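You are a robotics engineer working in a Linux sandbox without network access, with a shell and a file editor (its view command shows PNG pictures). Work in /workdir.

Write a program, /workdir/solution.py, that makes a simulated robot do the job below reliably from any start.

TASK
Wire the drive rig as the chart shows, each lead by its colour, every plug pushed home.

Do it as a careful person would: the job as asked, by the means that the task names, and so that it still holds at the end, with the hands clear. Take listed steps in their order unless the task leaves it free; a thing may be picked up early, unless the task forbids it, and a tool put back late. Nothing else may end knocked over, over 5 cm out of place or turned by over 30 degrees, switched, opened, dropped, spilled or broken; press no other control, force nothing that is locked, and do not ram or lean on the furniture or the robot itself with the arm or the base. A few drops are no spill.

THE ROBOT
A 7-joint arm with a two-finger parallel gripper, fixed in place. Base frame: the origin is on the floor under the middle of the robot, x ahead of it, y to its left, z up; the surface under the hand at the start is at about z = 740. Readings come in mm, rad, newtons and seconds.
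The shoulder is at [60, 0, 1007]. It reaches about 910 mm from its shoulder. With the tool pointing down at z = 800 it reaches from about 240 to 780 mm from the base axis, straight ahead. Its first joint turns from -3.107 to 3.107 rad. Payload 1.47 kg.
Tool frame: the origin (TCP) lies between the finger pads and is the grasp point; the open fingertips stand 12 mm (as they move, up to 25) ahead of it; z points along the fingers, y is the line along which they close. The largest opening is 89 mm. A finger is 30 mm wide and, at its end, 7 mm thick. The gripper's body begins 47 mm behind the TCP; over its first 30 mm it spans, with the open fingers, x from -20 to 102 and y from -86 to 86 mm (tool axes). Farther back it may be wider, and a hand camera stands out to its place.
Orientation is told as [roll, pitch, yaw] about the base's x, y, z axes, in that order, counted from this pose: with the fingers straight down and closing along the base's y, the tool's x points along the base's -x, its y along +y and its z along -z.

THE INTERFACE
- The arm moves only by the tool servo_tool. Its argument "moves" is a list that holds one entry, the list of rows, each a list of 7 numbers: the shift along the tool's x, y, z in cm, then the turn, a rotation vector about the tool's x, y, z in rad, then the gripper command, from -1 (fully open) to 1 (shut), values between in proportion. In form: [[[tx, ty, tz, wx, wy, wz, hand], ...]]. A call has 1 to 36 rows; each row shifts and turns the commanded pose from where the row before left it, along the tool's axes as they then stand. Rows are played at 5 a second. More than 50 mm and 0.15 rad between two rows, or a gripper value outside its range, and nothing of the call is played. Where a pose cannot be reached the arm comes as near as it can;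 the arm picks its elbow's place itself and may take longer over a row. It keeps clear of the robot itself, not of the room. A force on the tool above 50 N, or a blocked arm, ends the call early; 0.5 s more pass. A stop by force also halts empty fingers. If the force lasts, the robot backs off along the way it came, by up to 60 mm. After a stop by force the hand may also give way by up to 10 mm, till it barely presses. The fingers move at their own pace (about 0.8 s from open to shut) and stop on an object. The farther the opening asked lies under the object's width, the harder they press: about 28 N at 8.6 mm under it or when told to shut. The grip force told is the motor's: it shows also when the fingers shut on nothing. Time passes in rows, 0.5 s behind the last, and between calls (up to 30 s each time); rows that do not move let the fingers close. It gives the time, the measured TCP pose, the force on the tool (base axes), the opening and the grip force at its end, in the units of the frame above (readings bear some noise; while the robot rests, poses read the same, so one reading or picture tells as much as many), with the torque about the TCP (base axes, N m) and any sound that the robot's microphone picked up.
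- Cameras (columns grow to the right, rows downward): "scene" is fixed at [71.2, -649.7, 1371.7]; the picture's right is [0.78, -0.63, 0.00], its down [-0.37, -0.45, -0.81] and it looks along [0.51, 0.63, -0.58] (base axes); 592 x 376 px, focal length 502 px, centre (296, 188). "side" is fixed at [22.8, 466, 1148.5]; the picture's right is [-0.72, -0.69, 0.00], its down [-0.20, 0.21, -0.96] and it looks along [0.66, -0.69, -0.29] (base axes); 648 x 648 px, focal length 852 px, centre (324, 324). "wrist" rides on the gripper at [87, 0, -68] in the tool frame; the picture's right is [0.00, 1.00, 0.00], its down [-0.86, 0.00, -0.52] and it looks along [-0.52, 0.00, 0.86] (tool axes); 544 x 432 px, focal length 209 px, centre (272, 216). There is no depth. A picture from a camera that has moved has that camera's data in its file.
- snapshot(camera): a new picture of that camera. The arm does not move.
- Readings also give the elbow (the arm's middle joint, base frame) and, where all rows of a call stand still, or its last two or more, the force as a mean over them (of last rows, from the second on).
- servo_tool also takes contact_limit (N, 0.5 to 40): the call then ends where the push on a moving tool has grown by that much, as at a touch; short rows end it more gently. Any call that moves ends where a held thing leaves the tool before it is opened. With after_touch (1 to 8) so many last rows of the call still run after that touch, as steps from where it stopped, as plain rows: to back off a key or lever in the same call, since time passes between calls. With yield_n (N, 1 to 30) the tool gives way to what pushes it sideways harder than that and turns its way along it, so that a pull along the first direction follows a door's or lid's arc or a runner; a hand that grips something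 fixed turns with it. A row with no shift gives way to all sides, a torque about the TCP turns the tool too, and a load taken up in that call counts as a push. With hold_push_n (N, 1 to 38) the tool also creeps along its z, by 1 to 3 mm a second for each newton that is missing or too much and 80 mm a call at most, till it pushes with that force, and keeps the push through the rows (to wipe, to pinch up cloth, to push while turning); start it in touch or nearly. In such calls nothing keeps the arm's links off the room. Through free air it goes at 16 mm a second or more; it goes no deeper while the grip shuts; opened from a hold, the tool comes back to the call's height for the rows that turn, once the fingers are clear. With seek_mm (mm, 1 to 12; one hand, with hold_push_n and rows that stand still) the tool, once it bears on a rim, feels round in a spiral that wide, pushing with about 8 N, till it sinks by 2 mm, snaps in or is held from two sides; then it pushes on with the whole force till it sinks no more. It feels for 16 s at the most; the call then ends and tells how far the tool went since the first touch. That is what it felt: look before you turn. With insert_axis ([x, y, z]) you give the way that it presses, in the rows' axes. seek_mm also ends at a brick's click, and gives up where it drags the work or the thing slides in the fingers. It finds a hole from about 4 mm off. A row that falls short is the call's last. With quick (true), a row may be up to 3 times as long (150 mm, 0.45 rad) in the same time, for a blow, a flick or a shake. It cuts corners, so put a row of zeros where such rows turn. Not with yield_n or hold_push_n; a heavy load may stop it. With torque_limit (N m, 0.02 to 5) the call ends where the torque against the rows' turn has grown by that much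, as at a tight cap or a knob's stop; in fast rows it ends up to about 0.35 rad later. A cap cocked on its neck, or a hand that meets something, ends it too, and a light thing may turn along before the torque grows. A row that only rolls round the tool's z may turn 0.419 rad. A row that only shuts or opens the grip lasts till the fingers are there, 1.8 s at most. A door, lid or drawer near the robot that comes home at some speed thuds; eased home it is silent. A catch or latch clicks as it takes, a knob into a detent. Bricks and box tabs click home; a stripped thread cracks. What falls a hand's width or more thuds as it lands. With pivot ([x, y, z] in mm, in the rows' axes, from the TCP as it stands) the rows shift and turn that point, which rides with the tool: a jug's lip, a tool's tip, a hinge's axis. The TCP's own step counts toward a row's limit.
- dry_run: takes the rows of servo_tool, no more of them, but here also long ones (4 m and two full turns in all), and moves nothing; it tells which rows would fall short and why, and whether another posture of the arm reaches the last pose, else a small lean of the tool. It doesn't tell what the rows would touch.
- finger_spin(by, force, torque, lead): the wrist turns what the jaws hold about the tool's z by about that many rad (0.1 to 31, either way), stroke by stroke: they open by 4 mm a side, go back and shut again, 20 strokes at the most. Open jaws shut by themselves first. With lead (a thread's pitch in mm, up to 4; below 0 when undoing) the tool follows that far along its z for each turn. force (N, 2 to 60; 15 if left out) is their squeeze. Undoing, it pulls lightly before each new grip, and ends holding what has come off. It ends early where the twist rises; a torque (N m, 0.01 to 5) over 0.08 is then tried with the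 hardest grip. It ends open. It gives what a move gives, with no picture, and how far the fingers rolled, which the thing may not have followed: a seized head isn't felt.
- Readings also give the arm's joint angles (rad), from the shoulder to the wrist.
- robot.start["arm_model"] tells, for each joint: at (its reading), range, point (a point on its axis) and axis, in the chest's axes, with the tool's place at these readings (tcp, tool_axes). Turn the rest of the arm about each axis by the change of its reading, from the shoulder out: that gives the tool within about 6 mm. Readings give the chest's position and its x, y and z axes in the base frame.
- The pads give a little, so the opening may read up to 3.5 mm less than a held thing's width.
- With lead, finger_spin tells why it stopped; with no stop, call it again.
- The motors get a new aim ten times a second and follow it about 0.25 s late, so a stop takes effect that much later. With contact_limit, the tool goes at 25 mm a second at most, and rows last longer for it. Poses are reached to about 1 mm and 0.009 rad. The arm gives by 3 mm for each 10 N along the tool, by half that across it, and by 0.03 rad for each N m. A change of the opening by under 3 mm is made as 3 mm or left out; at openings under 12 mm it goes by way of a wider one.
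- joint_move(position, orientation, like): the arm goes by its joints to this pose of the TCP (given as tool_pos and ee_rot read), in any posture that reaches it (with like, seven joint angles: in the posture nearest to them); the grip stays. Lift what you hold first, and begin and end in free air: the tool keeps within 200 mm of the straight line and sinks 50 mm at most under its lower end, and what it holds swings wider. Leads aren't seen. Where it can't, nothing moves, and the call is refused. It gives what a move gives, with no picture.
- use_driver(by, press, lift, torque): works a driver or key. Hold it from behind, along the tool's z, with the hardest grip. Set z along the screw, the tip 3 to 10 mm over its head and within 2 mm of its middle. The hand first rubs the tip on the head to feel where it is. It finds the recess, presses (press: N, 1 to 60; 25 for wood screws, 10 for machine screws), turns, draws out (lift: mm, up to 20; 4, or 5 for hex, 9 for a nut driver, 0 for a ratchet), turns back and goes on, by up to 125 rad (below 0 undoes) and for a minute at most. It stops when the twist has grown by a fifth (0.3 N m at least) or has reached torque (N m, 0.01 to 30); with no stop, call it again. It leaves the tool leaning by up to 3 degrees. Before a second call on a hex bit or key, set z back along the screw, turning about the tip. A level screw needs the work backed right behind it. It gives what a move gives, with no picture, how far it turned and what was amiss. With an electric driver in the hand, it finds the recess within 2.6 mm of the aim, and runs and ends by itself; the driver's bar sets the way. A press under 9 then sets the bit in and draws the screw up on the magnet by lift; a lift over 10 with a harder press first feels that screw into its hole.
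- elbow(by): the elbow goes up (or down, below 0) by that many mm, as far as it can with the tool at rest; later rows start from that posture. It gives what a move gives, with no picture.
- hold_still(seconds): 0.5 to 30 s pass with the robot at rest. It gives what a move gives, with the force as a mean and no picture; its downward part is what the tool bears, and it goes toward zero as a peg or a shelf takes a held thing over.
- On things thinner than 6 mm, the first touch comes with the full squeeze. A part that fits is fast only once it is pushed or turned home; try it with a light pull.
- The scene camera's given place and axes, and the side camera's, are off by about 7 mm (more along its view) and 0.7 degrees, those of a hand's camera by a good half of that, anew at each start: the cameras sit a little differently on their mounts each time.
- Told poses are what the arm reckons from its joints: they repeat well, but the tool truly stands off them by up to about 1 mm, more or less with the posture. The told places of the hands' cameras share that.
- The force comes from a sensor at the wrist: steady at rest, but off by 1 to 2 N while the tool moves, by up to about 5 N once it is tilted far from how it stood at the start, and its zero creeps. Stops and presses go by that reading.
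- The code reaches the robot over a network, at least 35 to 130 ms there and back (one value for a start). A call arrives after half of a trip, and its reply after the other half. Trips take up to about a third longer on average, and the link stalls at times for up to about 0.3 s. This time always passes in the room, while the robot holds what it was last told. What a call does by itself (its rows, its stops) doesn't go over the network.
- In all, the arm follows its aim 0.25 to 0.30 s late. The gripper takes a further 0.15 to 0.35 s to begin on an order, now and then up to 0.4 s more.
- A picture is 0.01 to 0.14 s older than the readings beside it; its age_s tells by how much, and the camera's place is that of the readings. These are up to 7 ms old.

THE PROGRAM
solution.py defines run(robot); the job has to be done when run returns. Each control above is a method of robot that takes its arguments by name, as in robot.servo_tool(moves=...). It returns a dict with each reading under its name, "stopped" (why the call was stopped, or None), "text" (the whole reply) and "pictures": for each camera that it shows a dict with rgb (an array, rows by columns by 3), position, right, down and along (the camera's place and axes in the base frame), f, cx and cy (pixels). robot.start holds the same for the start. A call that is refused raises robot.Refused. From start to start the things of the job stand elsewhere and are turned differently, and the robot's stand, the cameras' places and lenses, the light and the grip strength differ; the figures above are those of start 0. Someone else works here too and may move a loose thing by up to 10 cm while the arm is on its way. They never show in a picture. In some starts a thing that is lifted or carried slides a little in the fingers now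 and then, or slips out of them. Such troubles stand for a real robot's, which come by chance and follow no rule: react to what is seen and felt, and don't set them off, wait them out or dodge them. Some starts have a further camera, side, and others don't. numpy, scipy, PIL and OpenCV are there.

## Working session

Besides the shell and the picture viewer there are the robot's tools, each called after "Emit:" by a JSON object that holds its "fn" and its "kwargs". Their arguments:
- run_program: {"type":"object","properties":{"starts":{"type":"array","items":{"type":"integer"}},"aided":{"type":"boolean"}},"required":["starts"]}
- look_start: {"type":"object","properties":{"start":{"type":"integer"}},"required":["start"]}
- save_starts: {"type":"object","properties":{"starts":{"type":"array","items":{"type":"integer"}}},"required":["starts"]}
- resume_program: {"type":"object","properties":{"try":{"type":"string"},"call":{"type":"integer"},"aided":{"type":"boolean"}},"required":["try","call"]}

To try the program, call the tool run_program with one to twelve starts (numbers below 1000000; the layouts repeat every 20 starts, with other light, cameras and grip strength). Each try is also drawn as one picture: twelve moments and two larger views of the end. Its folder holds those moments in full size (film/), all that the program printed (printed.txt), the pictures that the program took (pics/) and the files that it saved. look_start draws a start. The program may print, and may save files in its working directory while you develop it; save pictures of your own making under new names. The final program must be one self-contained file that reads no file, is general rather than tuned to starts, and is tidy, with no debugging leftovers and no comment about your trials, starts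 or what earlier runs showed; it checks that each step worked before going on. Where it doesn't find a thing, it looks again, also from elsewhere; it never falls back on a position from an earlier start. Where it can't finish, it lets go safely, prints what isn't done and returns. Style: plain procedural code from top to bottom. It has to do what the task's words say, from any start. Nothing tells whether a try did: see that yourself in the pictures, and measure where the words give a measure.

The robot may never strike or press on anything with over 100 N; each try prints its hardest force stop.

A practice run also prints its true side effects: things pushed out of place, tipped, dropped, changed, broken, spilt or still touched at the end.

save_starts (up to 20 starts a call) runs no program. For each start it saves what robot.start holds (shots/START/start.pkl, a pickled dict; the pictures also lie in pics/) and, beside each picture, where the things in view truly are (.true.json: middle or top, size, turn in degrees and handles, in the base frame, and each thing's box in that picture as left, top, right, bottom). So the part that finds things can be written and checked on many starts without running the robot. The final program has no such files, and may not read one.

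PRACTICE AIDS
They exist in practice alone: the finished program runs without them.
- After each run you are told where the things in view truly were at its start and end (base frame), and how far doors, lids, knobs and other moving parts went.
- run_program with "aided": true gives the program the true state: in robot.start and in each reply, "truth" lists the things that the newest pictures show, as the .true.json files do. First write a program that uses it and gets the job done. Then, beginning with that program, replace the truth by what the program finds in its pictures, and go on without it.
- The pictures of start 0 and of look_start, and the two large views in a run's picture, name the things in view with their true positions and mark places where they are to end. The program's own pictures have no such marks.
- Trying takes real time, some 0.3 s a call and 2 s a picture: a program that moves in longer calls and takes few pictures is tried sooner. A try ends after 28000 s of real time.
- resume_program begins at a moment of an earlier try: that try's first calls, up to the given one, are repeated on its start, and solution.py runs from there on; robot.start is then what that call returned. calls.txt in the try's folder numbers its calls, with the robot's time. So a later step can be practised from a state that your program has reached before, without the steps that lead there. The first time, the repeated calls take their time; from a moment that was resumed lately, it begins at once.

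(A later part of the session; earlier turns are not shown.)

Emit:
{"fn": "run_program", "kwargs": {"starts": [100,101,102,103,104,105,106,107,108,109,110,111], "aided": false}}

```text
start 100: the program ran to its end; ended at 779 s after 352 calls; force stops 0; side effects: none; picture: runs/025_start100/film.png
truly, at the start (base frame, mm): blue rig lead middle [461.0, 9.0, 743.0]; blue plug middle [466.0, -117.0, 747.0], turned -167.0 degrees; blue plug middle [512.0, -106.0, 747.0], turned -167.0 degrees; red rig lead middle [733.0, 15.0, 743.0]; red plug middle [678.0, -95.0, 747.0], turned 165.0 degrees; red plug middle [724.0, -108.0, 747.0], turned 165.0 degrees; green rig lead middle [710.0, -355.0, 743.0]; green plug middle [728.0, -227.0, 747.0], turned -34.0 degrees; green plug middle [768.0, -254.0, 747.0], turned -34.0 degrees; orange rig lead middle [504.0, -376.0, 743.0]; orange plug middle [460.0, -266.0, 747.0], turned 23.0 degrees; orange plug middle [505.0, -247.0, 747.0], turned 23.0 degrees
truly, at the end (base frame, mm): blue rig lead middle [490.0, 18.0, 764.0]; blue plug middle [548.0, -133.0, 782.0], turned -90.0 degrees; blue plug middle [549.0, 135.0, 782.0], turned -90.0 degrees; red rig lead middle [431.0, -35.0, 758.0]; red plug middle [546.0, -91.0, 783.0], turned -90.0 degrees; red plug middle [547.0, -4.0, 782.0], turned -90.0 degrees; green rig lead middle [491.0, -339.0, 763.0]; green plug middle [548.0, -217.0, 782.0], turned -90.0 degrees; green plug middle [548.0, -356.0, 782.0], turned -90.0 degrees; orange rig lead middle [499.0, -370.0, 767.0]; orange plug middle [547.0, -259.0, 783.0], turned -90.0 degrees; orange plug middle [548.0, -404.0, 782.0], turned -90.0 degrees
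All four leads are plugged in.

start 101: the program ran to its end; ended at 684 s after 287 calls; force stops 0; side effects: none; picture: runs/025_start101/film.png
truly, at the start (base frame, mm): blue rig lead middle [338.0, 99.0, 743.0]; blue plug middle [335.0, -26.0, 747.0], turned -170.0 degrees; blue plug middle [382.0, -18.0, 747.0], turned -170.0 degrees; red rig lead middle [615.0, 165.0, 743.0]; red plug middle [591.0, 43.0, 747.0], turned 180.0 degrees; red plug middle [639.0, 43.0, 747.0], turned 180.0 degrees; green rig lead middle [628.0, -185.0, 743.0]; green plug middle [589.0, -65.0, 747.0], turned 7.0 degrees; green plug middle [637.0, -59.0, 747.0], turned 7.0 degrees; orange rig lead middle [301.0, -266.0, 743.0]; orange plug middle [324.0, -143.0, 747.0], turned -22.0 degrees; orange plug middle [368.0, -161.0, 747.0], turned -22.0 degrees
truly, at the end (base frame, mm): blue rig lead middle [353.0, 61.0, 770.0]; blue plug middle [448.0, -83.0, 782.0], turned 90.0 degrees; blue plug middle [448.0, 185.0, 782.0], turned -90.0 degrees; red rig lead middle [415.0, 61.0, 763.0]; red plug middle [447.0, -40.0, 782.0], turned -92.0 degrees; red plug middle [447.0, 46.0, 782.0], turned -90.0 degrees; green rig lead middle [429.0, -263.0, 769.0]; green plug middle [448.0, -167.0, 782.0], turned -90.0 degrees; green plug middle [448.0, -306.0, 782.0], turned -90.0 degrees; orange rig lead middle [331.0, -285.0, 757.0]; orange plug middle [448.0, -209.0, 782.0], turned -90.0 degrees; orange plug middle [448.0, -354.0, 782.0], turned -90.0 degrees
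All four leads are plugged in.

start 102: the program ran to its end; ended at 1046 s after 429 calls; force stops 0; side effects: none; picture: runs/025_start102/film.png
truly, at the start (base frame, mm): blue rig lead middle [315.0, 202.0, 743.0]; blue plug middle [282.0, 81.0, 747.0], turned 176.0 degrees; blue plug middle [330.0, 78.0, 747.0], turned 176.0 degrees; red rig lead middle [514.0, 158.0, 743.0]; red plug middle [460.0, 47.0, 747.0], turned 165.0 degrees; red plug middle [507.0, 35.0, 747.0], turned 165.0 degrees; green rig lead middle [557.0, -226.0, 743.0]; green plug middle [470.0, -136.0, 747.0], turned 33.0 degrees; green plug middle [510.0, -110.0, 747.0], turned 33.0 degrees; orange rig lead middle [247.0, -162.0, 743.0]; orange plug middle [242.0, -37.0, 747.0], turned -9.0 degrees; orange plug middle [290.0, -44.0, 747.0], turned -9.0 degrees
truly, at the end (base frame, mm): blue rig lead middle [289.0, 176.0, 764.0]; blue plug middle [348.0, 17.0, 782.0], turned 90.0 degrees; blue plug middle [348.0, 285.0, 782.0], turned -90.0 degrees; red rig lead middle [265.0, 163.0, 773.0]; red plug middle [346.0, 59.0, 781.0], turned -90.0 degrees; red plug middle [346.0, 146.0, 783.0], turned -91.0 degrees; green rig lead middle [239.0, -155.0, 774.0]; green plug middle [348.0, -206.0, 782.0], turned 89.0 degrees; green plug middle [348.0, -67.0, 782.0], turned -90.0 degrees; orange rig lead middle [270.0, -209.0, 762.0]; orange plug middle [348.0, -109.0, 782.0], turned -90.0 degrees; orange plug middle [348.0, -254.0, 782.0], turned -90.0 degrees; wiring chart middle [711.0, -103.0, 873.0], turned -88.0 degrees
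All four leads are plugged in.

start 103: the program ran to its end; ended at 758 s after 324 calls; force stops 0; side effects: none; picture: runs/025_start103/film.png
truly, at the start (base frame, mm): blue rig lead middle [439.0, 153.0, 743.0]; blue plug middle [376.0, 45.0, 747.0], turned 161.0 degrees; blue plug middle [422.0, 29.0, 747.0], turned 161.0 degrees; red rig lead middle [719.0, 172.0, 743.0]; red plug middle [649.0, 70.0, 747.0], turned 157.0 degrees; red plug middle [693.0, 51.0, 747.0], turned 157.0 degrees; green rig lead middle [679.0, -250.0, 743.0]; green plug middle [661.0, -122.0, 747.0], turned -14.0 degrees; green plug middle [708.0, -134.0, 747.0], turned -14.0 degrees; orange rig lead middle [453.0, -191.0, 743.0]; orange plug middle [386.0, -94.0, 747.0], turned 37.0 degrees; orange plug middle [424.0, -66.0, 747.0], turned 37.0 degrees
truly, at the end (base frame, mm): blue rig lead middle [425.0, 150.0, 767.0]; blue plug middle [498.0, 17.0, 782.0], turned 90.0 degrees; blue plug middle [499.0, 285.0, 782.0], turned -90.0 degrees; red rig lead middle [473.0, 169.0, 771.0]; red plug middle [497.0, 59.0, 782.0], turned -91.0 degrees; red plug middle [497.0, 146.0, 782.0], turned -89.0 degrees; green rig lead middle [384.0, -157.0, 759.0]; green plug middle [498.0, -67.0, 782.0], turned -90.0 degrees; green plug middle [498.0, -206.0, 783.0], turned -90.0 degrees; orange rig lead middle [448.0, -213.0, 765.0]; orange plug middle [497.0, -109.0, 782.0], turned -91.0 degrees; orange plug middle [497.0, -253.0, 783.0], turned -93.0 degrees; wiring chart middle [853.0, -13.0, 873.0], turned -94.0 degrees
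All four leads are plugged in.

start 104: the program ran to its end; ended at 718 s after 305 calls; force stops 0; side effects: none; picture: runs/025_start104/film.png
truly, at the start (base frame, mm): blue rig lead middle [452.0, 50.0, 743.0]; blue plug middle [415.0, -70.0, 747.0], turned 174.0 degrees; blue plug middle [463.0, -74.0, 747.0], turned 174.0 degrees; red rig lead middle [633.0, 120.0, 743.0]; red plug middle [619.0, -3.0, 747.0], turned -175.0 degrees; red plug middle [667.0, 1.0, 747.0], turned -175.0 degrees; green rig lead middle [740.0, -241.0, 743.0]; green plug middle [682.0, -138.0, 747.0], turned 31.0 degrees; green plug middle [723.0, -113.0, 747.0], turned 31.0 degrees; orange rig lead middle [400.0, -338.0, 743.0]; orange plug middle [390.0, -213.0, 747.0], turned -6.0 degrees; orange plug middle [437.0, -218.0, 747.0], turned -6.0 degrees
truly, at the end (base frame, mm): blue rig lead middle [434.0, 21.0, 765.0]; blue plug middle [498.0, -133.0, 782.0], turned 90.0 degrees; blue plug middle [498.0, 135.0, 782.0], turned -90.0 degrees; red rig lead middle [463.0, 12.0, 762.0]; red plug middle [496.0, -90.0, 783.0], turned -92.0 degrees; red plug middle [496.0, -5.0, 783.0], turned -88.0 degrees; green rig lead middle [464.0, -314.0, 766.0]; green plug middle [498.0, -217.0, 782.0], turned -91.0 degrees; green plug middle [498.0, -356.0, 782.0], turned -90.0 degrees; orange rig lead middle [425.0, -367.0, 760.0]; orange plug middle [497.0, -260.0, 782.0], turned -88.0 degrees; orange plug middle [498.0, -404.0, 782.0], turned -91.0 degrees
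All four leads are plugged in.

start 105: the program ran to its end; ended at 848 s after 356 calls; force stops 0; side effects: none; picture: runs/025_start105/film.png
truly, at the start (base frame, mm): blue rig lead middle [384.0, 42.0, 743.0]; blue plug middle [422.0, -77.0, 747.0], turned -151.0 degrees; blue plug middle [464.0, -53.0, 747.0], turned -151.0 degrees; red rig lead middle [639.0, 39.0, 743.0]; red plug middle [654.0, -84.0, 747.0], turned 175.0 degrees; green rig lead middle [647.0, -336.0, 743.0]; green plug middle [618.0, -211.0, 747.0], turned -12.0 degrees; green plug middle [665.0, -221.0, 747.0], turned -12.0 degrees; orange rig lead middle [470.0, -351.0, 743.0]; orange plug middle [434.0, -231.0, 747.0], turned 5.0 degrees; orange plug middle [482.0, -226.0, 747.0], turned 5.0 degrees
truly, at the end (base frame, mm): blue rig lead middle [397.0, 2.0, 761.0]; blue plug middle [498.0, -133.0, 782.0], turned -90.0 degrees; blue plug middle [498.0, 135.0, 782.0], turned -90.0 degrees; red rig lead middle [474.0, 20.0, 770.0]; red plug middle [497.0, -91.0, 782.0], turned -91.0 degrees; red plug middle [496.0, -4.0, 783.0], turned -91.0 degrees; green rig lead middle [389.0, -313.0, 759.0]; green plug middle [499.0, -217.0, 782.0], turned -90.0 degrees; green plug middle [498.0, -356.0, 782.0], turned -90.0 degrees; orange rig lead middle [438.0, -376.0, 762.0]; orange plug middle [498.0, -404.0, 782.0], turned -91.0 degrees; orange plug middle [498.0, -259.0, 782.0], turned -90.0 degrees
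All four leads are plugged in.

start 106: the program ran to its end; ended at 785 s after 324 calls; force stops 0; side effects: none; picture: runs/025_start106/film.png
truly, at the start (base frame, mm): blue rig lead middle [373.0, 111.0, 743.0]; blue plug middle [323.0, 6.0, 747.0], turned 151.0 degrees; blue plug middle [365.0, -17.0, 747.0], turned 151.0 degrees; red rig lead middle [564.0, 72.0, 743.0]; red plug middle [555.0, -55.0, 747.0], turned -160.0 degrees; red plug middle [600.0, -39.0, 747.0], turned -160.0 degrees; green rig lead middle [542.0, -295.0, 743.0]; green plug middle [526.0, -168.0, 747.0], turned -26.0 degrees; green plug middle [569.0, -189.0, 747.0], turned -26.0 degrees; orange rig lead middle [346.0, -378.0, 743.0]; orange plug middle [319.0, -256.0, 747.0], turned 1.0 degrees; orange plug middle [367.0, -254.0, 747.0], turned 1.0 degrees; wiring chart middle [766.0, 15.0, 873.0], turned -93.0 degrees
truly, at the end (base frame, mm): blue rig lead middle [338.0, 64.0, 765.0]; blue plug middle [398.0, -83.0, 782.0], turned -90.0 degrees; blue plug middle [399.0, 185.0, 782.0], turned -90.0 degrees; red rig lead middle [371.0, 69.0, 768.0]; red plug middle [396.0, -40.0, 782.0], turned -93.0 degrees; red plug middle [396.0, 47.0, 783.0], turned -92.0 degrees; green rig lead middle [291.0, -268.0, 762.0]; green plug middle [398.0, -167.0, 782.0], turned -90.0 degrees; green plug middle [398.0, -306.0, 782.0], turned -92.0 degrees; orange rig lead middle [282.0, -288.0, 758.0]; orange plug middle [398.0, -209.0, 782.0], turned -90.0 degrees; orange plug middle [398.0, -354.0, 782.0], turned -91.0 degrees
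All four leads are plugged in.

start 107: the program ran to its end; ended at 793 s after 342 calls; force stops 0; side effects: none; picture: runs/025_start107/film.png
truly, at the start (base frame, mm): blue rig lead middle [282.0, -95.0, 743.0]; blue plug middle [291.0, -220.0, 747.0], turned -164.0 degrees; blue plug middle [337.0, -207.0, 747.0], turned -164.0 degrees; red rig lead middle [585.0, -37.0, 743.0]; red plug middle [544.0, -154.0, 747.0], turned 172.0 degrees; red plug middle [592.0, -161.0, 747.0], turned 172.0 degrees; green rig lead middle [588.0, -404.0, 743.0]; green plug middle [524.0, -296.0, 747.0], turned 20.0 degrees; green plug middle [569.0, -280.0, 747.0], turned 20.0 degrees; orange rig lead middle [366.0, -461.0, 743.0]; orange plug middle [331.0, -341.0, 747.0], turned 5.0 degrees; orange plug middle [378.0, -336.0, 747.0], turned 5.0 degrees
truly, at the end (base frame, mm): blue rig lead middle [297.0, -49.0, 761.0]; blue plug middle [398.0, -183.0, 782.0], turned -91.0 degrees; blue plug middle [399.0, 85.0, 782.0], turned -90.0 degrees; red rig lead middle [375.0, -30.0, 771.0]; red plug middle [396.0, -140.0, 782.0], turned -93.0 degrees; red plug middle [396.0, -54.0, 783.0], turned -89.0 degrees; green rig lead middle [338.0, -383.0, 772.0]; green plug middle [398.0, -267.0, 782.0], turned -90.0 degrees; green plug middle [398.0, -406.0, 783.0], turned -90.0 degrees; orange rig lead middle [282.0, -387.0, 759.0]; orange plug middle [398.0, -309.0, 782.0], turned -90.0 degrees; orange plug middle [397.0, -453.0, 782.0], turned -93.0 degrees
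All four leads are plugged in.

start 108: the program ran to its end; ended at 799 s after 342 calls; force stops 0; side effects: none; picture: runs/025_start108/film.png
truly, at the start (base frame, mm): blue rig lead middle [362.0, 32.0, 743.0]; blue plug middle [399.0, -88.0, 747.0], turned -152.0 degrees; blue plug middle [441.0, -66.0, 747.0], turned -152.0 degrees; red rig lead middle [628.0, 197.0, 743.0]; red plug middle [651.0, 83.0, 747.0], turned -168.0 degrees; green rig lead middle [629.0, -152.0, 743.0]; green plug middle [642.0, -27.0, 747.0], turned -16.0 degrees; green plug middle [688.0, -40.0, 747.0], turned -17.0 degrees; orange rig lead middle [466.0, -308.0, 743.0]; orange plug middle [429.0, -197.0, 747.0], turned 20.0 degrees; orange plug middle [474.0, -180.0, 747.0], turned 20.0 degrees
truly, at the end (base frame, mm): blue rig lead middle [397.0, 100.0, 762.0]; blue plug middle [498.0, -33.0, 782.0], turned -90.0 degrees; blue plug middle [498.0, 234.0, 782.0], turned -88.0 degrees; red rig lead middle [405.0, 95.0, 777.0]; red plug middle [496.0, 96.0, 783.0], turned 89.0 degrees; red plug middle [496.0, 10.0, 782.0], turned -93.0 degrees; green rig lead middle [472.0, -215.0, 768.0]; green plug middle [498.0, -117.0, 782.0], turned -90.0 degrees; green plug middle [498.0, -256.0, 782.0], turned -91.0 degrees; orange rig lead middle [438.0, -272.0, 765.0]; orange plug middle [498.0, -160.0, 782.0], turned -89.0 degrees; orange plug middle [498.0, -304.0, 782.0], turned -91.0 degrees
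All four leads are plugged in.

start 109: the program ran to its end; ended at 771 s after 317 calls; force stops 0; side effects: none; picture: runs/025_start109/film.png
truly, at the start (base frame, mm): blue rig lead middle [283.0, 219.0, 743.0]; blue plug middle [239.0, 101.0, 747.0], turned 170.0 degrees; blue plug middle [286.0, 93.0, 747.0], turned 170.0 degrees; red rig lead middle [528.0, 199.0, 743.0]; red plug middle [500.0, 78.0, 747.0], turned 178.0 degrees; red plug middle [548.0, 77.0, 747.0], turned 178.0 degrees; green rig lead middle [596.0, -172.0, 743.0]; green plug middle [509.0, -82.0, 747.0], turned 33.0 degrees; green plug middle [550.0, -56.0, 747.0], turned 33.0 degrees; orange rig lead middle [231.0, -144.0, 743.0]; orange plug middle [263.0, -23.0, 747.0], turned -26.0 degrees; orange plug middle [306.0, -44.0, 747.0], turned -26.0 degrees; wiring chart middle [732.0, 81.0, 873.0], turned -94.0 degrees
truly, at the end (base frame, mm): blue rig lead middle [287.0, 170.0, 766.0]; blue plug middle [349.0, 17.0, 782.0], turned -90.0 degrees; blue plug middle [348.0, 285.0, 782.0], turned -90.0 degrees; red rig lead middle [322.0, 170.0, 770.0]; red plug middle [346.0, 60.0, 782.0], turned -93.0 degrees; red plug middle [347.0, 146.0, 782.0], turned -90.0 degrees; green rig lead middle [248.0, -180.0, 770.0]; green plug middle [348.0, -67.0, 782.0], turned -90.0 degrees; green plug middle [348.0, -206.0, 783.0], turned -90.0 degrees; orange rig lead middle [245.0, -211.0, 758.0]; orange plug middle [348.0, -109.0, 782.0], turned -90.0 degrees; orange plug middle [348.0, -254.0, 782.0], turned -90.0 degrees
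All four leads are plugged in.

start 110: the program ran to its end; ended at 1059 s after 456 calls; force stops 0; side effects: none; picture: runs/025_start110/film.png
truly, at the start (base frame, mm): blue rig lead middle [321.0, 129.0, 738.0]; blue plug middle [374.0, 16.0, 747.0], turned -143.0 degrees; blue plug middle [413.0, 45.0, 747.0], turned -143.0 degrees; red rig lead middle [691.0, 212.0, 743.0]; red plug middle [640.0, 99.0, 747.0], turned 167.0 degrees; red plug middle [687.0, 88.0, 747.0], turned 167.0 degrees; green rig lead middle [675.0, -200.0, 743.0]; green plug middle [661.0, -72.0, 747.0], turned -16.0 degrees; green plug middle [707.0, -85.0, 747.0], turned -16.0 degrees; orange rig lead middle [398.0, -196.0, 743.0]; orange plug middle [405.0, -71.0, 747.0], turned -14.0 degrees; orange plug middle [452.0, -83.0, 747.0], turned -14.0 degrees
truly, at the end (base frame, mm): blue rig lead middle [397.0, 101.0, 760.0]; blue plug middle [498.0, -33.0, 782.0], turned -90.0 degrees; blue plug middle [498.0, 235.0, 782.0], turned -90.0 degrees; red rig lead middle [460.0, 112.0, 757.0]; red plug middle [497.0, 9.0, 782.0], turned -91.0 degrees; red plug middle [497.0, 96.0, 782.0], turned -91.0 degrees; green rig lead middle [396.0, -204.0, 769.0]; green plug middle [499.0, -117.0, 782.0], turned -90.0 degrees; green plug middle [498.0, -256.0, 782.0], turned -91.0 degrees; orange rig lead middle [388.0, -221.0, 775.0]; orange plug middle [498.0, -159.0, 781.0], turned -90.0 degrees; orange plug middle [498.0, -304.0, 781.0], turned 90.0 degrees
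All four leads are plugged in.

start 111: the program ran to its end; ended at 1019 s after 437 calls; force stops 0; side effects: none; picture: runs/025_start111/film.png
truly, at the start (base frame, mm): blue rig lead middle [300.0, 21.0, 743.0]; blue plug middle [221.0, -77.0, 747.0], turned 152.0 degrees; blue plug middle [264.0, -99.0, 747.0], turned 152.0 degrees; red rig lead middle [492.0, 56.0, 743.0]; red plug middle [486.0, -68.0, 747.0], turned -171.0 degrees; red plug middle [534.0, -61.0, 747.0], turned -171.0 degrees; green rig lead middle [515.0, -277.0, 743.0]; green plug middle [501.0, -149.0, 747.0], turned -17.0 degrees; green plug middle [547.0, -163.0, 747.0], turned -17.0 degrees; orange rig lead middle [214.0, -347.0, 743.0]; orange plug middle [232.0, -223.0, 747.0], turned -19.0 degrees; orange plug middle [277.0, -238.0, 747.0], turned -19.0 degrees; wiring chart middle [710.0, -66.0, 873.0], turned -84.0 degrees
truly, at the end (base frame, mm): blue rig lead middle [296.0, 20.0, 761.0]; blue plug middle [347.0, -133.0, 782.0], turned 90.0 degrees; blue plug middle [349.0, 135.0, 782.0], turned -90.0 degrees; red rig lead middle [317.0, 18.0, 762.0]; red plug middle [346.0, -91.0, 783.0], turned -90.0 degrees; red plug middle [346.0, -4.0, 782.0], turned -92.0 degrees; green rig lead middle [336.0, -319.0, 785.0]; green plug middle [348.0, -217.0, 782.0], turned -90.0 degrees; green plug middle [348.0, -356.0, 782.0], turned -90.0 degrees; orange rig lead middle [234.0, -344.0, 758.0]; orange plug middle [348.0, -259.0, 782.0], turned -90.0 degrees; orange plug middle [348.0, -404.0, 782.0], turned -90.0 degrees
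All four leads are plugged in.
```

View /workdir/runs/025_start109/film.png

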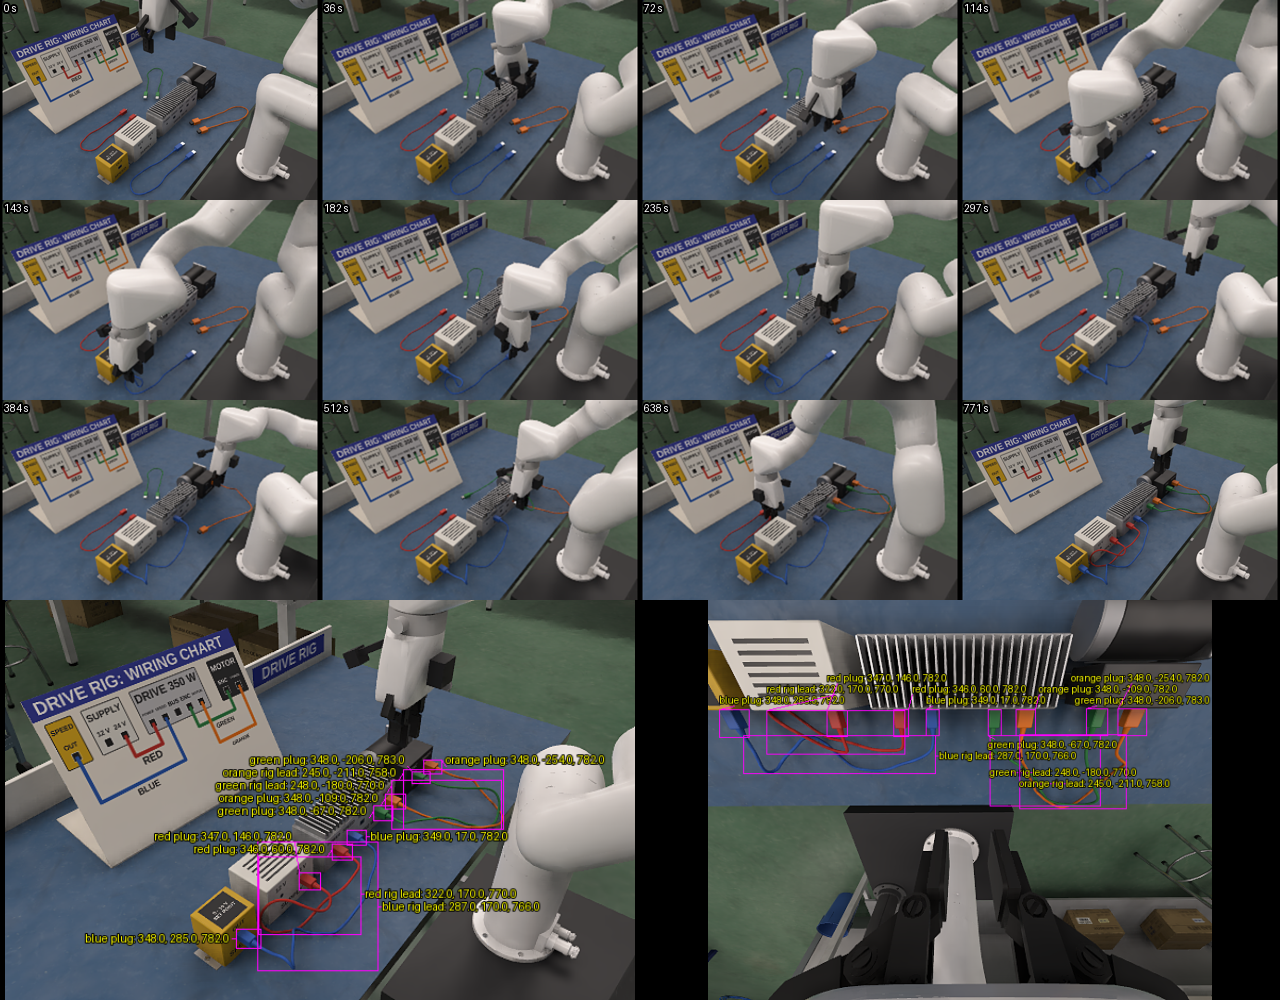

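```bash
cd /workdir && ls runs/025_start109 runs/025_start109/film; ls runs/025_start109/pics | wc -l; head -20 runs/025_start109/calls.txt
```

```text
runs/025_start109:
calls.txt
film
film.png
pics
printed.txt
solution.py

runs/025_start109/film:
00_0s.png
01_36s.png
02_72s.png
03_114s.png
04_143s.png
05_182s.png
06_235s.png
07_297s.png
08_384s.png
09_512s.png
10_638s.png
11_771s.png
172
1 7.9 s servo_tool
2 10.5 s servo_tool
3 10.6 s snapshot
4 14.4 s servo_tool
5 14.5 s snapshot
6 17.2 s servo_tool
7 17.3 s snapshot
8 25.1 s servo_tool
9 28.4 s servo_tool
10 28.5 s snapshot
11 36.4 s servo_tool
12 38.0 s servo_tool
13 38.1 s snapshot
14 41.6 s servo_tool
15 41.7 s snapshot
16 44.1 s servo_tool
17 44.2 s snapshot
18 47.7 s servo_tool
19 47.8 s snapshot
20 50.7 s servo_tool
```

Emit:
{"fn": "run_program", "kwargs": {"starts": [112,113,114,115,116,117,118,119,122,125,130,131], "aided": false}}

```text
start 112: the program ran to its end; ended at 743 s after 320 calls; force stops 0; side effects: none; picture: runs/026_start112/film.png
truly, at the start (base frame, mm): blue rig lead middle [331.0, 131.0, 743.0]; blue plug middle [323.0, 6.0, 747.0], turned -173.0 degrees; blue plug middle [371.0, 12.0, 747.0], turned -173.0 degrees; red rig lead middle [610.0, 139.0, 743.0]; red plug middle [555.0, 27.0, 747.0], turned 165.0 degrees; red plug middle [601.0, 15.0, 747.0], turned 165.0 degrees; green rig lead middle [592.0, -246.0, 743.0]; green plug middle [521.0, -142.0, 747.0], turned 23.0 degrees; green plug middle [565.0, -123.0, 747.0], turned 23.0 degrees; orange rig lead middle [308.0, -242.0, 743.0]; orange plug middle [288.0, -118.0, 747.0], turned -2.0 degrees; orange plug middle [336.0, -120.0, 747.0], turned -2.0 degrees
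truly, at the end (base frame, mm): blue rig lead middle [335.0, 69.0, 766.0]; blue plug middle [399.0, -83.0, 782.0], turned -90.0 degrees; blue plug middle [398.0, 185.0, 783.0], turned -90.0 degrees; red rig lead middle [373.0, 69.0, 770.0]; red plug middle [397.0, -41.0, 782.0], turned -91.0 degrees; red plug middle [396.0, 46.0, 783.0], turned -92.0 degrees; green rig lead middle [304.0, -278.0, 778.0]; green plug middle [398.0, -167.0, 782.0], turned -90.0 degrees; green plug middle [398.0, -306.0, 783.0], turned -91.0 degrees; orange rig lead middle [330.0, -306.0, 761.0]; orange plug middle [398.0, -209.0, 782.0], turned -90.0 degrees; orange plug middle [398.0, -354.0, 782.0], turned -90.0 degrees
All four leads are plugged in.

start 113: the program ran to its end; ended at 777 s after 349 calls; force stops 0; side effects: none; picture: runs/026_start113/film.png
truly, at the start (base frame, mm): blue rig lead middle [331.0, 112.0, 743.0]; blue plug middle [287.0, 11.0, 747.0], turned 146.0 degrees; blue plug middle [327.0, -16.0, 747.0], turned 146.0 degrees; red rig lead middle [469.0, 140.0, 743.0]; red plug middle [472.0, 16.0, 747.0], turned -167.0 degrees; red plug middle [518.0, 27.0, 747.0], turned -167.0 degrees; green rig lead middle [526.0, -344.0, 743.0]; green plug middle [488.0, -221.0, 747.0], turned -5.0 degrees; green plug middle [536.0, -226.0, 747.0], turned -5.0 degrees; orange rig lead middle [283.0, -285.0, 743.0]; orange plug middle [217.0, -178.0, 747.0], turned 20.0 degrees; orange plug middle [262.0, -161.0, 747.0], turned 20.0 degrees; wiring chart middle [713.0, -154.0, 873.0], turned -93.0 degrees
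truly, at the end (base frame, mm): blue rig lead middle [290.0, 62.0, 766.0]; blue plug middle [348.0, -83.0, 782.0], turned -90.0 degrees; blue plug middle [348.0, 184.0, 782.0], turned -88.0 degrees; red rig lead middle [324.0, 69.0, 771.0]; red plug middle [345.0, -40.0, 781.0], turned -92.0 degrees; red plug middle [346.0, 46.0, 781.0], turned -90.0 degrees; green rig lead middle [235.0, -258.0, 758.0]; green plug middle [348.0, -167.0, 782.0], turned -91.0 degrees; green plug middle [348.0, -306.0, 782.0], turned -90.0 degrees; orange rig lead middle [300.0, -317.0, 762.0]; orange plug middle [348.0, -209.0, 782.0], turned -90.0 degrees; orange plug middle [348.0, -354.0, 782.0], turned -91.0 degrees; wiring chart middle [713.0, -154.0, 873.0], turned -93.0 degrees
All four leads are plugged in.

start 114: the program ran to its end; ended at 801 s after 341 calls; force stops 0; side effects: none; picture: runs/026_start114/film.png
truly, at the start (base frame, mm): blue rig lead middle [292.0, -32.0, 743.0]; blue plug middle [277.0, -156.0, 747.0], turned -176.0 degrees; blue plug middle [325.0, -153.0, 747.0], turned -176.0 degrees; red rig lead middle [583.0, -7.0, 743.0]; red plug middle [550.0, -126.0, 747.0], turned 176.0 degrees; red plug middle [598.0, -130.0, 747.0], turned 176.0 degrees; green rig lead middle [642.0, -421.0, 743.0]; green plug middle [559.0, -326.0, 747.0], turned 30.0 degrees; green plug middle [601.0, -302.0, 747.0], turned 30.0 degrees; orange rig lead middle [361.0, -382.0, 743.0]; orange plug middle [307.0, -269.0, 747.0], turned 15.0 degrees; orange plug middle [354.0, -257.0, 747.0], turned 15.0 degrees
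truly, at the end (base frame, mm): blue rig lead middle [305.0, 13.0, 772.0]; blue plug middle [398.0, -133.0, 782.0], turned 90.0 degrees; blue plug middle [398.0, 134.0, 783.0], turned -88.0 degrees; red rig lead middle [327.0, 13.0, 774.0]; red plug middle [396.0, -91.0, 782.0], turned -91.0 degrees; red plug middle [397.0, -4.0, 782.0], turned -90.0 degrees; green rig lead middle [308.0, -338.0, 776.0]; green plug middle [398.0, -217.0, 782.0], turned -90.0 degrees; green plug middle [398.0, -357.0, 782.0], turned -87.0 degrees; orange rig lead middle [352.0, -371.0, 764.0]; orange plug middle [398.0, -259.0, 782.0], turned -90.0 degrees; orange plug middle [398.0, -404.0, 782.0], turned -90.0 degrees
All four leads are plugged in.

start 115: the program ran to its end; ended at 818 s after 363 calls; force stops 0; side effects: none; picture: runs/026_start115/film.png
truly, at the start (base frame, mm): blue rig lead middle [371.0, 135.0, 743.0]; blue plug middle [354.0, 11.0, 747.0], turned -177.0 degrees; blue plug middle [402.0, 14.0, 747.0], turned -177.0 degrees; red rig lead middle [584.0, 142.0, 743.0]; red plug middle [558.0, 21.0, 747.0], turned 179.0 degrees; red plug middle [606.0, 20.0, 747.0], turned 179.0 degrees; green rig lead middle [601.0, -194.0, 743.0]; green plug middle [562.0, -75.0, 747.0], turned 8.0 degrees; green plug middle [609.0, -69.0, 747.0], turned 7.0 degrees; orange rig lead middle [370.0, -226.0, 743.0]; orange plug middle [375.0, -101.0, 747.0], turned -13.0 degrees; orange plug middle [421.0, -112.0, 747.0], turned -13.0 degrees
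truly, at the end (base frame, mm): blue rig lead middle [361.0, 166.0, 771.0]; blue plug middle [448.0, 17.0, 782.0], turned 90.0 degrees; blue plug middle [449.0, 285.0, 782.0], turned -90.0 degrees; red rig lead middle [369.0, 167.0, 768.0]; red plug middle [447.0, 59.0, 782.0], turned -90.0 degrees; red plug middle [447.0, 146.0, 783.0], turned -90.0 degrees; green rig lead middle [386.0, -181.0, 776.0]; green plug middle [448.0, -67.0, 782.0], turned -90.0 degrees; green plug middle [448.0, -206.0, 782.0], turned -90.0 degrees; orange rig lead middle [337.0, -194.0, 762.0]; orange plug middle [448.0, -109.0, 782.0], turned -89.0 degrees; orange plug middle [448.0, -254.0, 782.0], turned -91.0 degrees
All four leads are plugged in.

start 116: the program ran to its end; ended at 879 s after 358 calls; force stops 0; side effects: none; picture: runs/026_start116/film.png
truly, at the start (base frame, mm): blue rig lead middle [334.0, 58.0, 743.0]; blue plug middle [284.0, -50.0, 747.0], turned 155.0 degrees; blue plug middle [328.0, -70.0, 747.0], turned 155.0 degrees; red rig lead middle [534.0, 103.0, 743.0]; red plug middle [518.0, -23.0, 747.0], turned -164.0 degrees; red plug middle [564.0, -10.0, 747.0], turned -164.0 degrees; green rig lead middle [600.0, -279.0, 743.0]; green plug middle [564.0, -158.0, 747.0], turned 5.0 degrees; green plug middle [612.0, -154.0, 747.0], turned 5.0 degrees; orange rig lead middle [264.0, -278.0, 743.0]; orange plug middle [267.0, -153.0, 747.0], turned -12.0 degrees; orange plug middle [314.0, -163.0, 747.0], turned -12.0 degrees
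truly, at the end (base frame, mm): blue rig lead middle [348.0, 67.0, 763.0]; blue plug middle [398.0, -83.0, 782.0], turned -90.0 degrees; blue plug middle [398.0, 185.0, 782.0], turned -90.0 degrees; red rig lead middle [377.0, 71.0, 771.0]; red plug middle [396.0, -40.0, 782.0], turned -92.0 degrees; red plug middle [396.0, 46.0, 782.0], turned -91.0 degrees; green rig lead middle [292.0, -234.0, 765.0]; green plug middle [398.0, -167.0, 782.0], turned -90.0 degrees; green plug middle [399.0, -306.0, 782.0], turned -90.0 degrees; orange rig lead middle [306.0, -307.0, 760.0]; orange plug middle [398.0, -209.0, 782.0], turned -89.0 degrees; orange plug middle [398.0, -354.0, 782.0], turned -91.0 degrees
All four leads are plugged in.

start 117: the program ran to its end; ended at 655 s after 287 calls; force stops 0; side effects: none; picture: runs/026_start117/film.png
truly, at the start (base frame, mm): blue rig lead middle [343.0, 167.0, 742.0]; blue plug middle [378.0, 47.0, 747.0], turned -153.0 degrees; blue plug middle [420.0, 69.0, 747.0], turned -153.0 degrees; red rig lead middle [634.0, 237.0, 743.0]; red plug middle [640.0, 113.0, 747.0], turned -166.0 degrees; red plug middle [686.0, 125.0, 747.0], turned -166.0 degrees; green rig lead middle [732.0, -146.0, 743.0]; green plug middle [650.0, -52.0, 747.0], turned 30.0 degrees; green plug middle [691.0, -28.0, 747.0], turned 30.0 degrees; orange rig lead middle [415.0, -189.0, 743.0]; orange plug middle [368.0, -73.0, 747.0], turned 11.0 degrees; orange plug middle [416.0, -64.0, 747.0], turned 11.0 degrees; wiring chart middle [863.0, 120.0, 873.0], turned -84.0 degrees
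truly, at the end (base frame, mm): blue rig lead middle [397.0, 151.0, 762.0]; blue plug middle [498.0, 17.0, 782.0], turned -90.0 degrees; blue plug middle [499.0, 285.0, 782.0], turned -90.0 degrees; red rig lead middle [464.0, 162.0, 765.0]; red plug middle [497.0, 59.0, 782.0], turned -91.0 degrees; red plug middle [496.0, 146.0, 783.0], turned -90.0 degrees; green rig lead middle [417.0, -183.0, 777.0]; green plug middle [498.0, -67.0, 782.0], turned -90.0 degrees; green plug middle [498.0, -206.0, 782.0], turned -90.0 degrees; orange rig lead middle [439.0, -221.0, 761.0]; orange plug middle [498.0, -109.0, 782.0], turned -90.0 degrees; orange plug middle [498.0, -254.0, 782.0], turned -90.0 degrees
All four leads are plugged in.

start 118: the program ran to its end; ended at 1506 s after 646 calls; force stops 0; side effects: none; picture: runs/026_start118/film.png
truly, at the start (base frame, mm): blue rig lead middle [307.0, -39.0, 743.0]; blue plug middle [345.0, -159.0, 747.0], turned -151.0 degrees; blue plug middle [387.0, -136.0, 747.0], turned -151.0 degrees; red rig lead middle [685.0, -40.0, 743.0]; red plug middle [616.0, -133.0, 747.0], turned 141.0 degrees; red plug middle [653.0, -163.0, 747.0], turned 141.0 degrees; green rig lead middle [619.0, -371.0, 743.0]; green plug middle [607.0, -243.0, 747.0], turned -18.0 degrees; green plug middle [653.0, -258.0, 747.0], turned -18.0 degrees; orange rig lead middle [333.0, -412.0, 743.0]; orange plug middle [333.0, -287.0, 747.0], turned -11.0 degrees; orange plug middle [381.0, -297.0, 747.0], turned -11.0 degrees
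truly, at the end (base frame, mm): blue rig lead middle [361.0, -58.0, 757.0]; blue plug middle [448.0, -183.0, 781.0], turned -90.0 degrees; blue plug middle [449.0, 85.0, 782.0], turned -90.0 degrees; red rig lead middle [400.0, -49.0, 767.0]; red plug middle [446.0, -141.0, 781.0], turned -91.0 degrees; red plug middle [446.0, -55.0, 782.0], turned -88.0 degrees; green rig lead middle [372.0, -300.0, 773.0]; green plug middle [448.0, -406.0, 782.0], turned -90.0 degrees; green plug middle [448.0, -267.0, 782.0], turned 90.0 degrees; orange rig lead middle [334.0, -393.0, 760.0]; orange plug middle [447.0, -310.0, 781.0], turned -89.0 degrees; orange plug middle [448.0, -454.0, 782.0], turned -90.0 degrees
All four leads are plugged in.

start 119: the program ran to its end; ended at 1000 s after 426 calls; force stops 0; side effects: none; picture: runs/026_start119/film.png
truly, at the start (base frame, mm): blue rig lead middle [449.0, -77.0, 743.0]; blue plug middle [403.0, -193.0, 747.0], turned 170.0 degrees; blue plug middle [450.0, -202.0, 747.0], turned 170.0 degrees; red rig lead middle [645.0, -48.0, 743.0]; red plug middle [648.0, -175.0, 747.0], turned -155.0 degrees; red plug middle [691.0, -155.0, 747.0], turned -155.0 degrees; green rig lead middle [672.0, -366.0, 743.0]; green plug middle [628.0, -248.0, 747.0], turned 9.0 degrees; green plug middle [676.0, -240.0, 747.0], turned 9.0 degrees; orange rig lead middle [408.0, -444.0, 743.0]; orange plug middle [414.0, -319.0, 747.0], turned -14.0 degrees; orange plug middle [461.0, -330.0, 747.0], turned -14.0 degrees
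truly, at the end (base frame, mm): blue rig lead middle [429.0, -56.0, 767.0]; blue plug middle [499.0, -183.0, 782.0], turned -90.0 degrees; blue plug middle [498.0, 85.0, 782.0], turned -89.0 degrees; red rig lead middle [388.0, -61.0, 772.0]; red plug middle [497.0, -141.0, 782.0], turned -90.0 degrees; red plug middle [497.0, -54.0, 782.0], turned -94.0 degrees; green rig lead middle [436.0, -381.0, 775.0]; green plug middle [498.0, -267.0, 782.0], turned -90.0 degrees; green plug middle [498.0, -406.0, 782.0], turned -91.0 degrees; orange rig lead middle [382.0, -388.0, 758.0]; orange plug middle [498.0, -309.0, 782.0], turned -90.0 degrees; orange plug middle [498.0, -454.0, 782.0], turned -91.0 degrees
All four leads are plugged in.

start 122: the program ran to its end; ended at 1532 s after 683 calls; force stops 0; side effects: rig red lead is still touched; picture: runs/026_start122/film.png
truly, at the start (base frame, mm): blue rig lead middle [315.0, 202.0, 743.0]; blue plug middle [282.0, 81.0, 747.0], turned 176.0 degrees; blue plug middle [330.0, 78.0, 747.0], turned 176.0 degrees; red rig lead middle [514.0, 158.0, 743.0]; red plug middle [460.0, 47.0, 747.0], turned 165.0 degrees; red plug middle [507.0, 35.0, 747.0], turned 165.0 degrees; green rig lead middle [557.0, -226.0, 743.0]; green plug middle [470.0, -136.0, 747.0], turned 33.0 degrees; green plug middle [510.0, -110.0, 747.0], turned 33.0 degrees; orange rig lead middle [247.0, -162.0, 743.0]; orange plug middle [242.0, -37.0, 747.0], turned -9.0 degrees; orange plug middle [290.0, -44.0, 747.0], turned -9.0 degrees; wiring chart middle [711.0, -103.0, 873.0], turned -88.0 degrees
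truly, at the end (base frame, mm): blue rig lead middle [291.0, 168.0, 763.0]; blue plug middle [348.0, 17.0, 781.0], turned -90.0 degrees; blue plug middle [348.0, 285.0, 782.0], turned -90.0 degrees; red rig lead middle [209.0, 125.0, 752.0]; red plug middle [346.0, 60.0, 782.0], turned -92.0 degrees; red plug middle [300.0, 171.0, 753.0], turned -82.0 degrees; green rig lead middle [253.0, -180.0, 777.0]; green plug middle [348.0, -67.0, 782.0], turned -89.0 degrees; green plug middle [348.0, -206.0, 782.0], turned -90.0 degrees; orange rig lead middle [271.0, -212.0, 763.0]; orange plug middle [348.0, -109.0, 782.0], turned -89.0 degrees; orange plug middle [348.0, -254.0, 782.0], turned -90.0 degrees; wiring chart middle [711.0, -103.0, 873.0], turned -88.0 degrees
All four leads are plugged in.

start 125: the program ran to its end; ended at 843 s after 380 calls; force stops 0; side effects: none; picture: runs/026_start125/film.png
truly, at the start (base frame, mm): blue rig lead middle [384.0, 42.0, 743.0]; blue plug middle [422.0, -77.0, 747.0], turned -151.0 degrees; blue plug middle [464.0, -53.0, 747.0], turned -151.0 degrees; red rig lead middle [639.0, 39.0, 743.0]; red plug middle [606.0, -80.0, 747.0], turned 175.0 degrees; red plug middle [654.0, -84.0, 747.0], turned 175.0 degrees; green rig lead middle [647.0, -336.0, 743.0]; green plug middle [618.0, -211.0, 747.0], turned -12.0 degrees; green plug middle [665.0, -221.0, 747.0], turned -12.0 degrees; orange rig lead middle [470.0, -351.0, 743.0]; orange plug middle [434.0, -231.0, 747.0], turned 5.0 degrees; orange plug middle [482.0, -226.0, 747.0], turned 5.0 degrees
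truly, at the end (base frame, mm): blue rig lead middle [397.0, 1.0, 762.0]; blue plug middle [498.0, -133.0, 782.0], turned -90.0 degrees; blue plug middle [498.0, 135.0, 782.0], turned -90.0 degrees; red rig lead middle [473.0, 20.0, 770.0]; red plug middle [497.0, -91.0, 782.0], turned -90.0 degrees; red plug middle [496.0, -4.0, 782.0], turned -91.0 degrees; green rig lead middle [388.0, -312.0, 760.0]; green plug middle [498.0, -217.0, 782.0], turned -90.0 degrees; green plug middle [498.0, -356.0, 782.0], turned -90.0 degrees; orange rig lead middle [439.0, -374.0, 767.0]; orange plug middle [498.0, -259.0, 782.0], turned -89.0 degrees; orange plug middle [498.0, -404.0, 782.0], turned -91.0 degrees
All four leads are plugged in.

start 130: the program ran to its end; ended at 687 s after 288 calls; force stops 0; side effects: none; picture: runs/026_start130/film.png
truly, at the start (base frame, mm): blue rig lead middle [321.0, 129.0, 738.0]; blue plug middle [374.0, 16.0, 747.0], turned -143.0 degrees; blue plug middle [413.0, 45.0, 747.0], turned -143.0 degrees; red rig lead middle [691.0, 211.0, 743.0]; red plug middle [640.0, 99.0, 747.0], turned 167.0 degrees; red plug middle [687.0, 88.0, 747.0], turned 167.0 degrees; green rig lead middle [675.0, -200.0, 743.0]; green plug middle [661.0, -72.0, 747.0], turned -16.0 degrees; green plug middle [707.0, -85.0, 747.0], turned -16.0 degrees; orange rig lead middle [398.0, -196.0, 743.0]; orange plug middle [405.0, -71.0, 747.0], turned -14.0 degrees; orange plug middle [452.0, -83.0, 747.0], turned -14.0 degrees; wiring chart middle [878.0, -31.0, 873.0], turned -79.0 degrees
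truly, at the end (base frame, mm): blue rig lead middle [397.0, 102.0, 761.0]; blue plug middle [498.0, -33.0, 781.0], turned -90.0 degrees; blue plug middle [499.0, 235.0, 782.0], turned -90.0 degrees; red rig lead middle [464.0, 112.0, 763.0]; red plug middle [496.0, 10.0, 782.0], turned -92.0 degrees; red plug middle [497.0, 96.0, 782.0], turned -90.0 degrees; green rig lead middle [411.0, -239.0, 775.0]; green plug middle [497.0, -117.0, 782.0], turned -91.0 degrees; green plug middle [498.0, -256.0, 782.0], turned -90.0 degrees; orange rig lead middle [419.0, -259.0, 760.0]; orange plug middle [498.0, -159.0, 782.0], turned -90.0 degrees; orange plug middle [498.0, -304.0, 782.0], turned -90.0 degrees
All four leads are plugged in.

start 131: the program ran to its end; ended at 764 s after 331 calls; force stops 0; side effects: none; picture: runs/026_start131/film.png
truly, at the start (base frame, mm): blue rig lead middle [300.0, 21.0, 743.0]; blue plug middle [221.0, -77.0, 747.0], turned 152.0 degrees; blue plug middle [264.0, -99.0, 747.0], turned 152.0 degrees; red rig lead middle [492.0, 56.0, 743.0]; red plug middle [486.0, -68.0, 747.0], turned -171.0 degrees; red plug middle [534.0, -61.0, 747.0], turned -171.0 degrees; green rig lead middle [515.0, -277.0, 743.0]; green plug middle [501.0, -149.0, 747.0], turned -17.0 degrees; green plug middle [547.0, -163.0, 747.0], turned -17.0 degrees; orange rig lead middle [214.0, -347.0, 743.0]; orange plug middle [232.0, -223.0, 747.0], turned -19.0 degrees; orange plug middle [277.0, -238.0, 747.0], turned -19.0 degrees; wiring chart middle [710.0, -66.0, 873.0], turned -84.0 degrees
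truly, at the end (base frame, mm): blue rig lead middle [292.0, 26.0, 762.0]; blue plug middle [348.0, -133.0, 782.0], turned 90.0 degrees; blue plug middle [348.0, 135.0, 782.0], turned -90.0 degrees; red rig lead middle [311.0, 16.0, 758.0]; red plug middle [347.0, -91.0, 782.0], turned -92.0 degrees; red plug middle [347.0, -4.0, 782.0], turned -90.0 degrees; green rig lead middle [336.0, -319.0, 785.0]; green plug middle [348.0, -217.0, 782.0], turned -91.0 degrees; green plug middle [348.0, -356.0, 782.0], turned -90.0 degrees; orange rig lead middle [234.0, -343.0, 758.0]; orange plug middle [348.0, -259.0, 782.0], turned -90.0 degrees; orange plug middle [348.0, -404.0, 782.0], turned -90.0 degrees
All four leads are plugged in.
```

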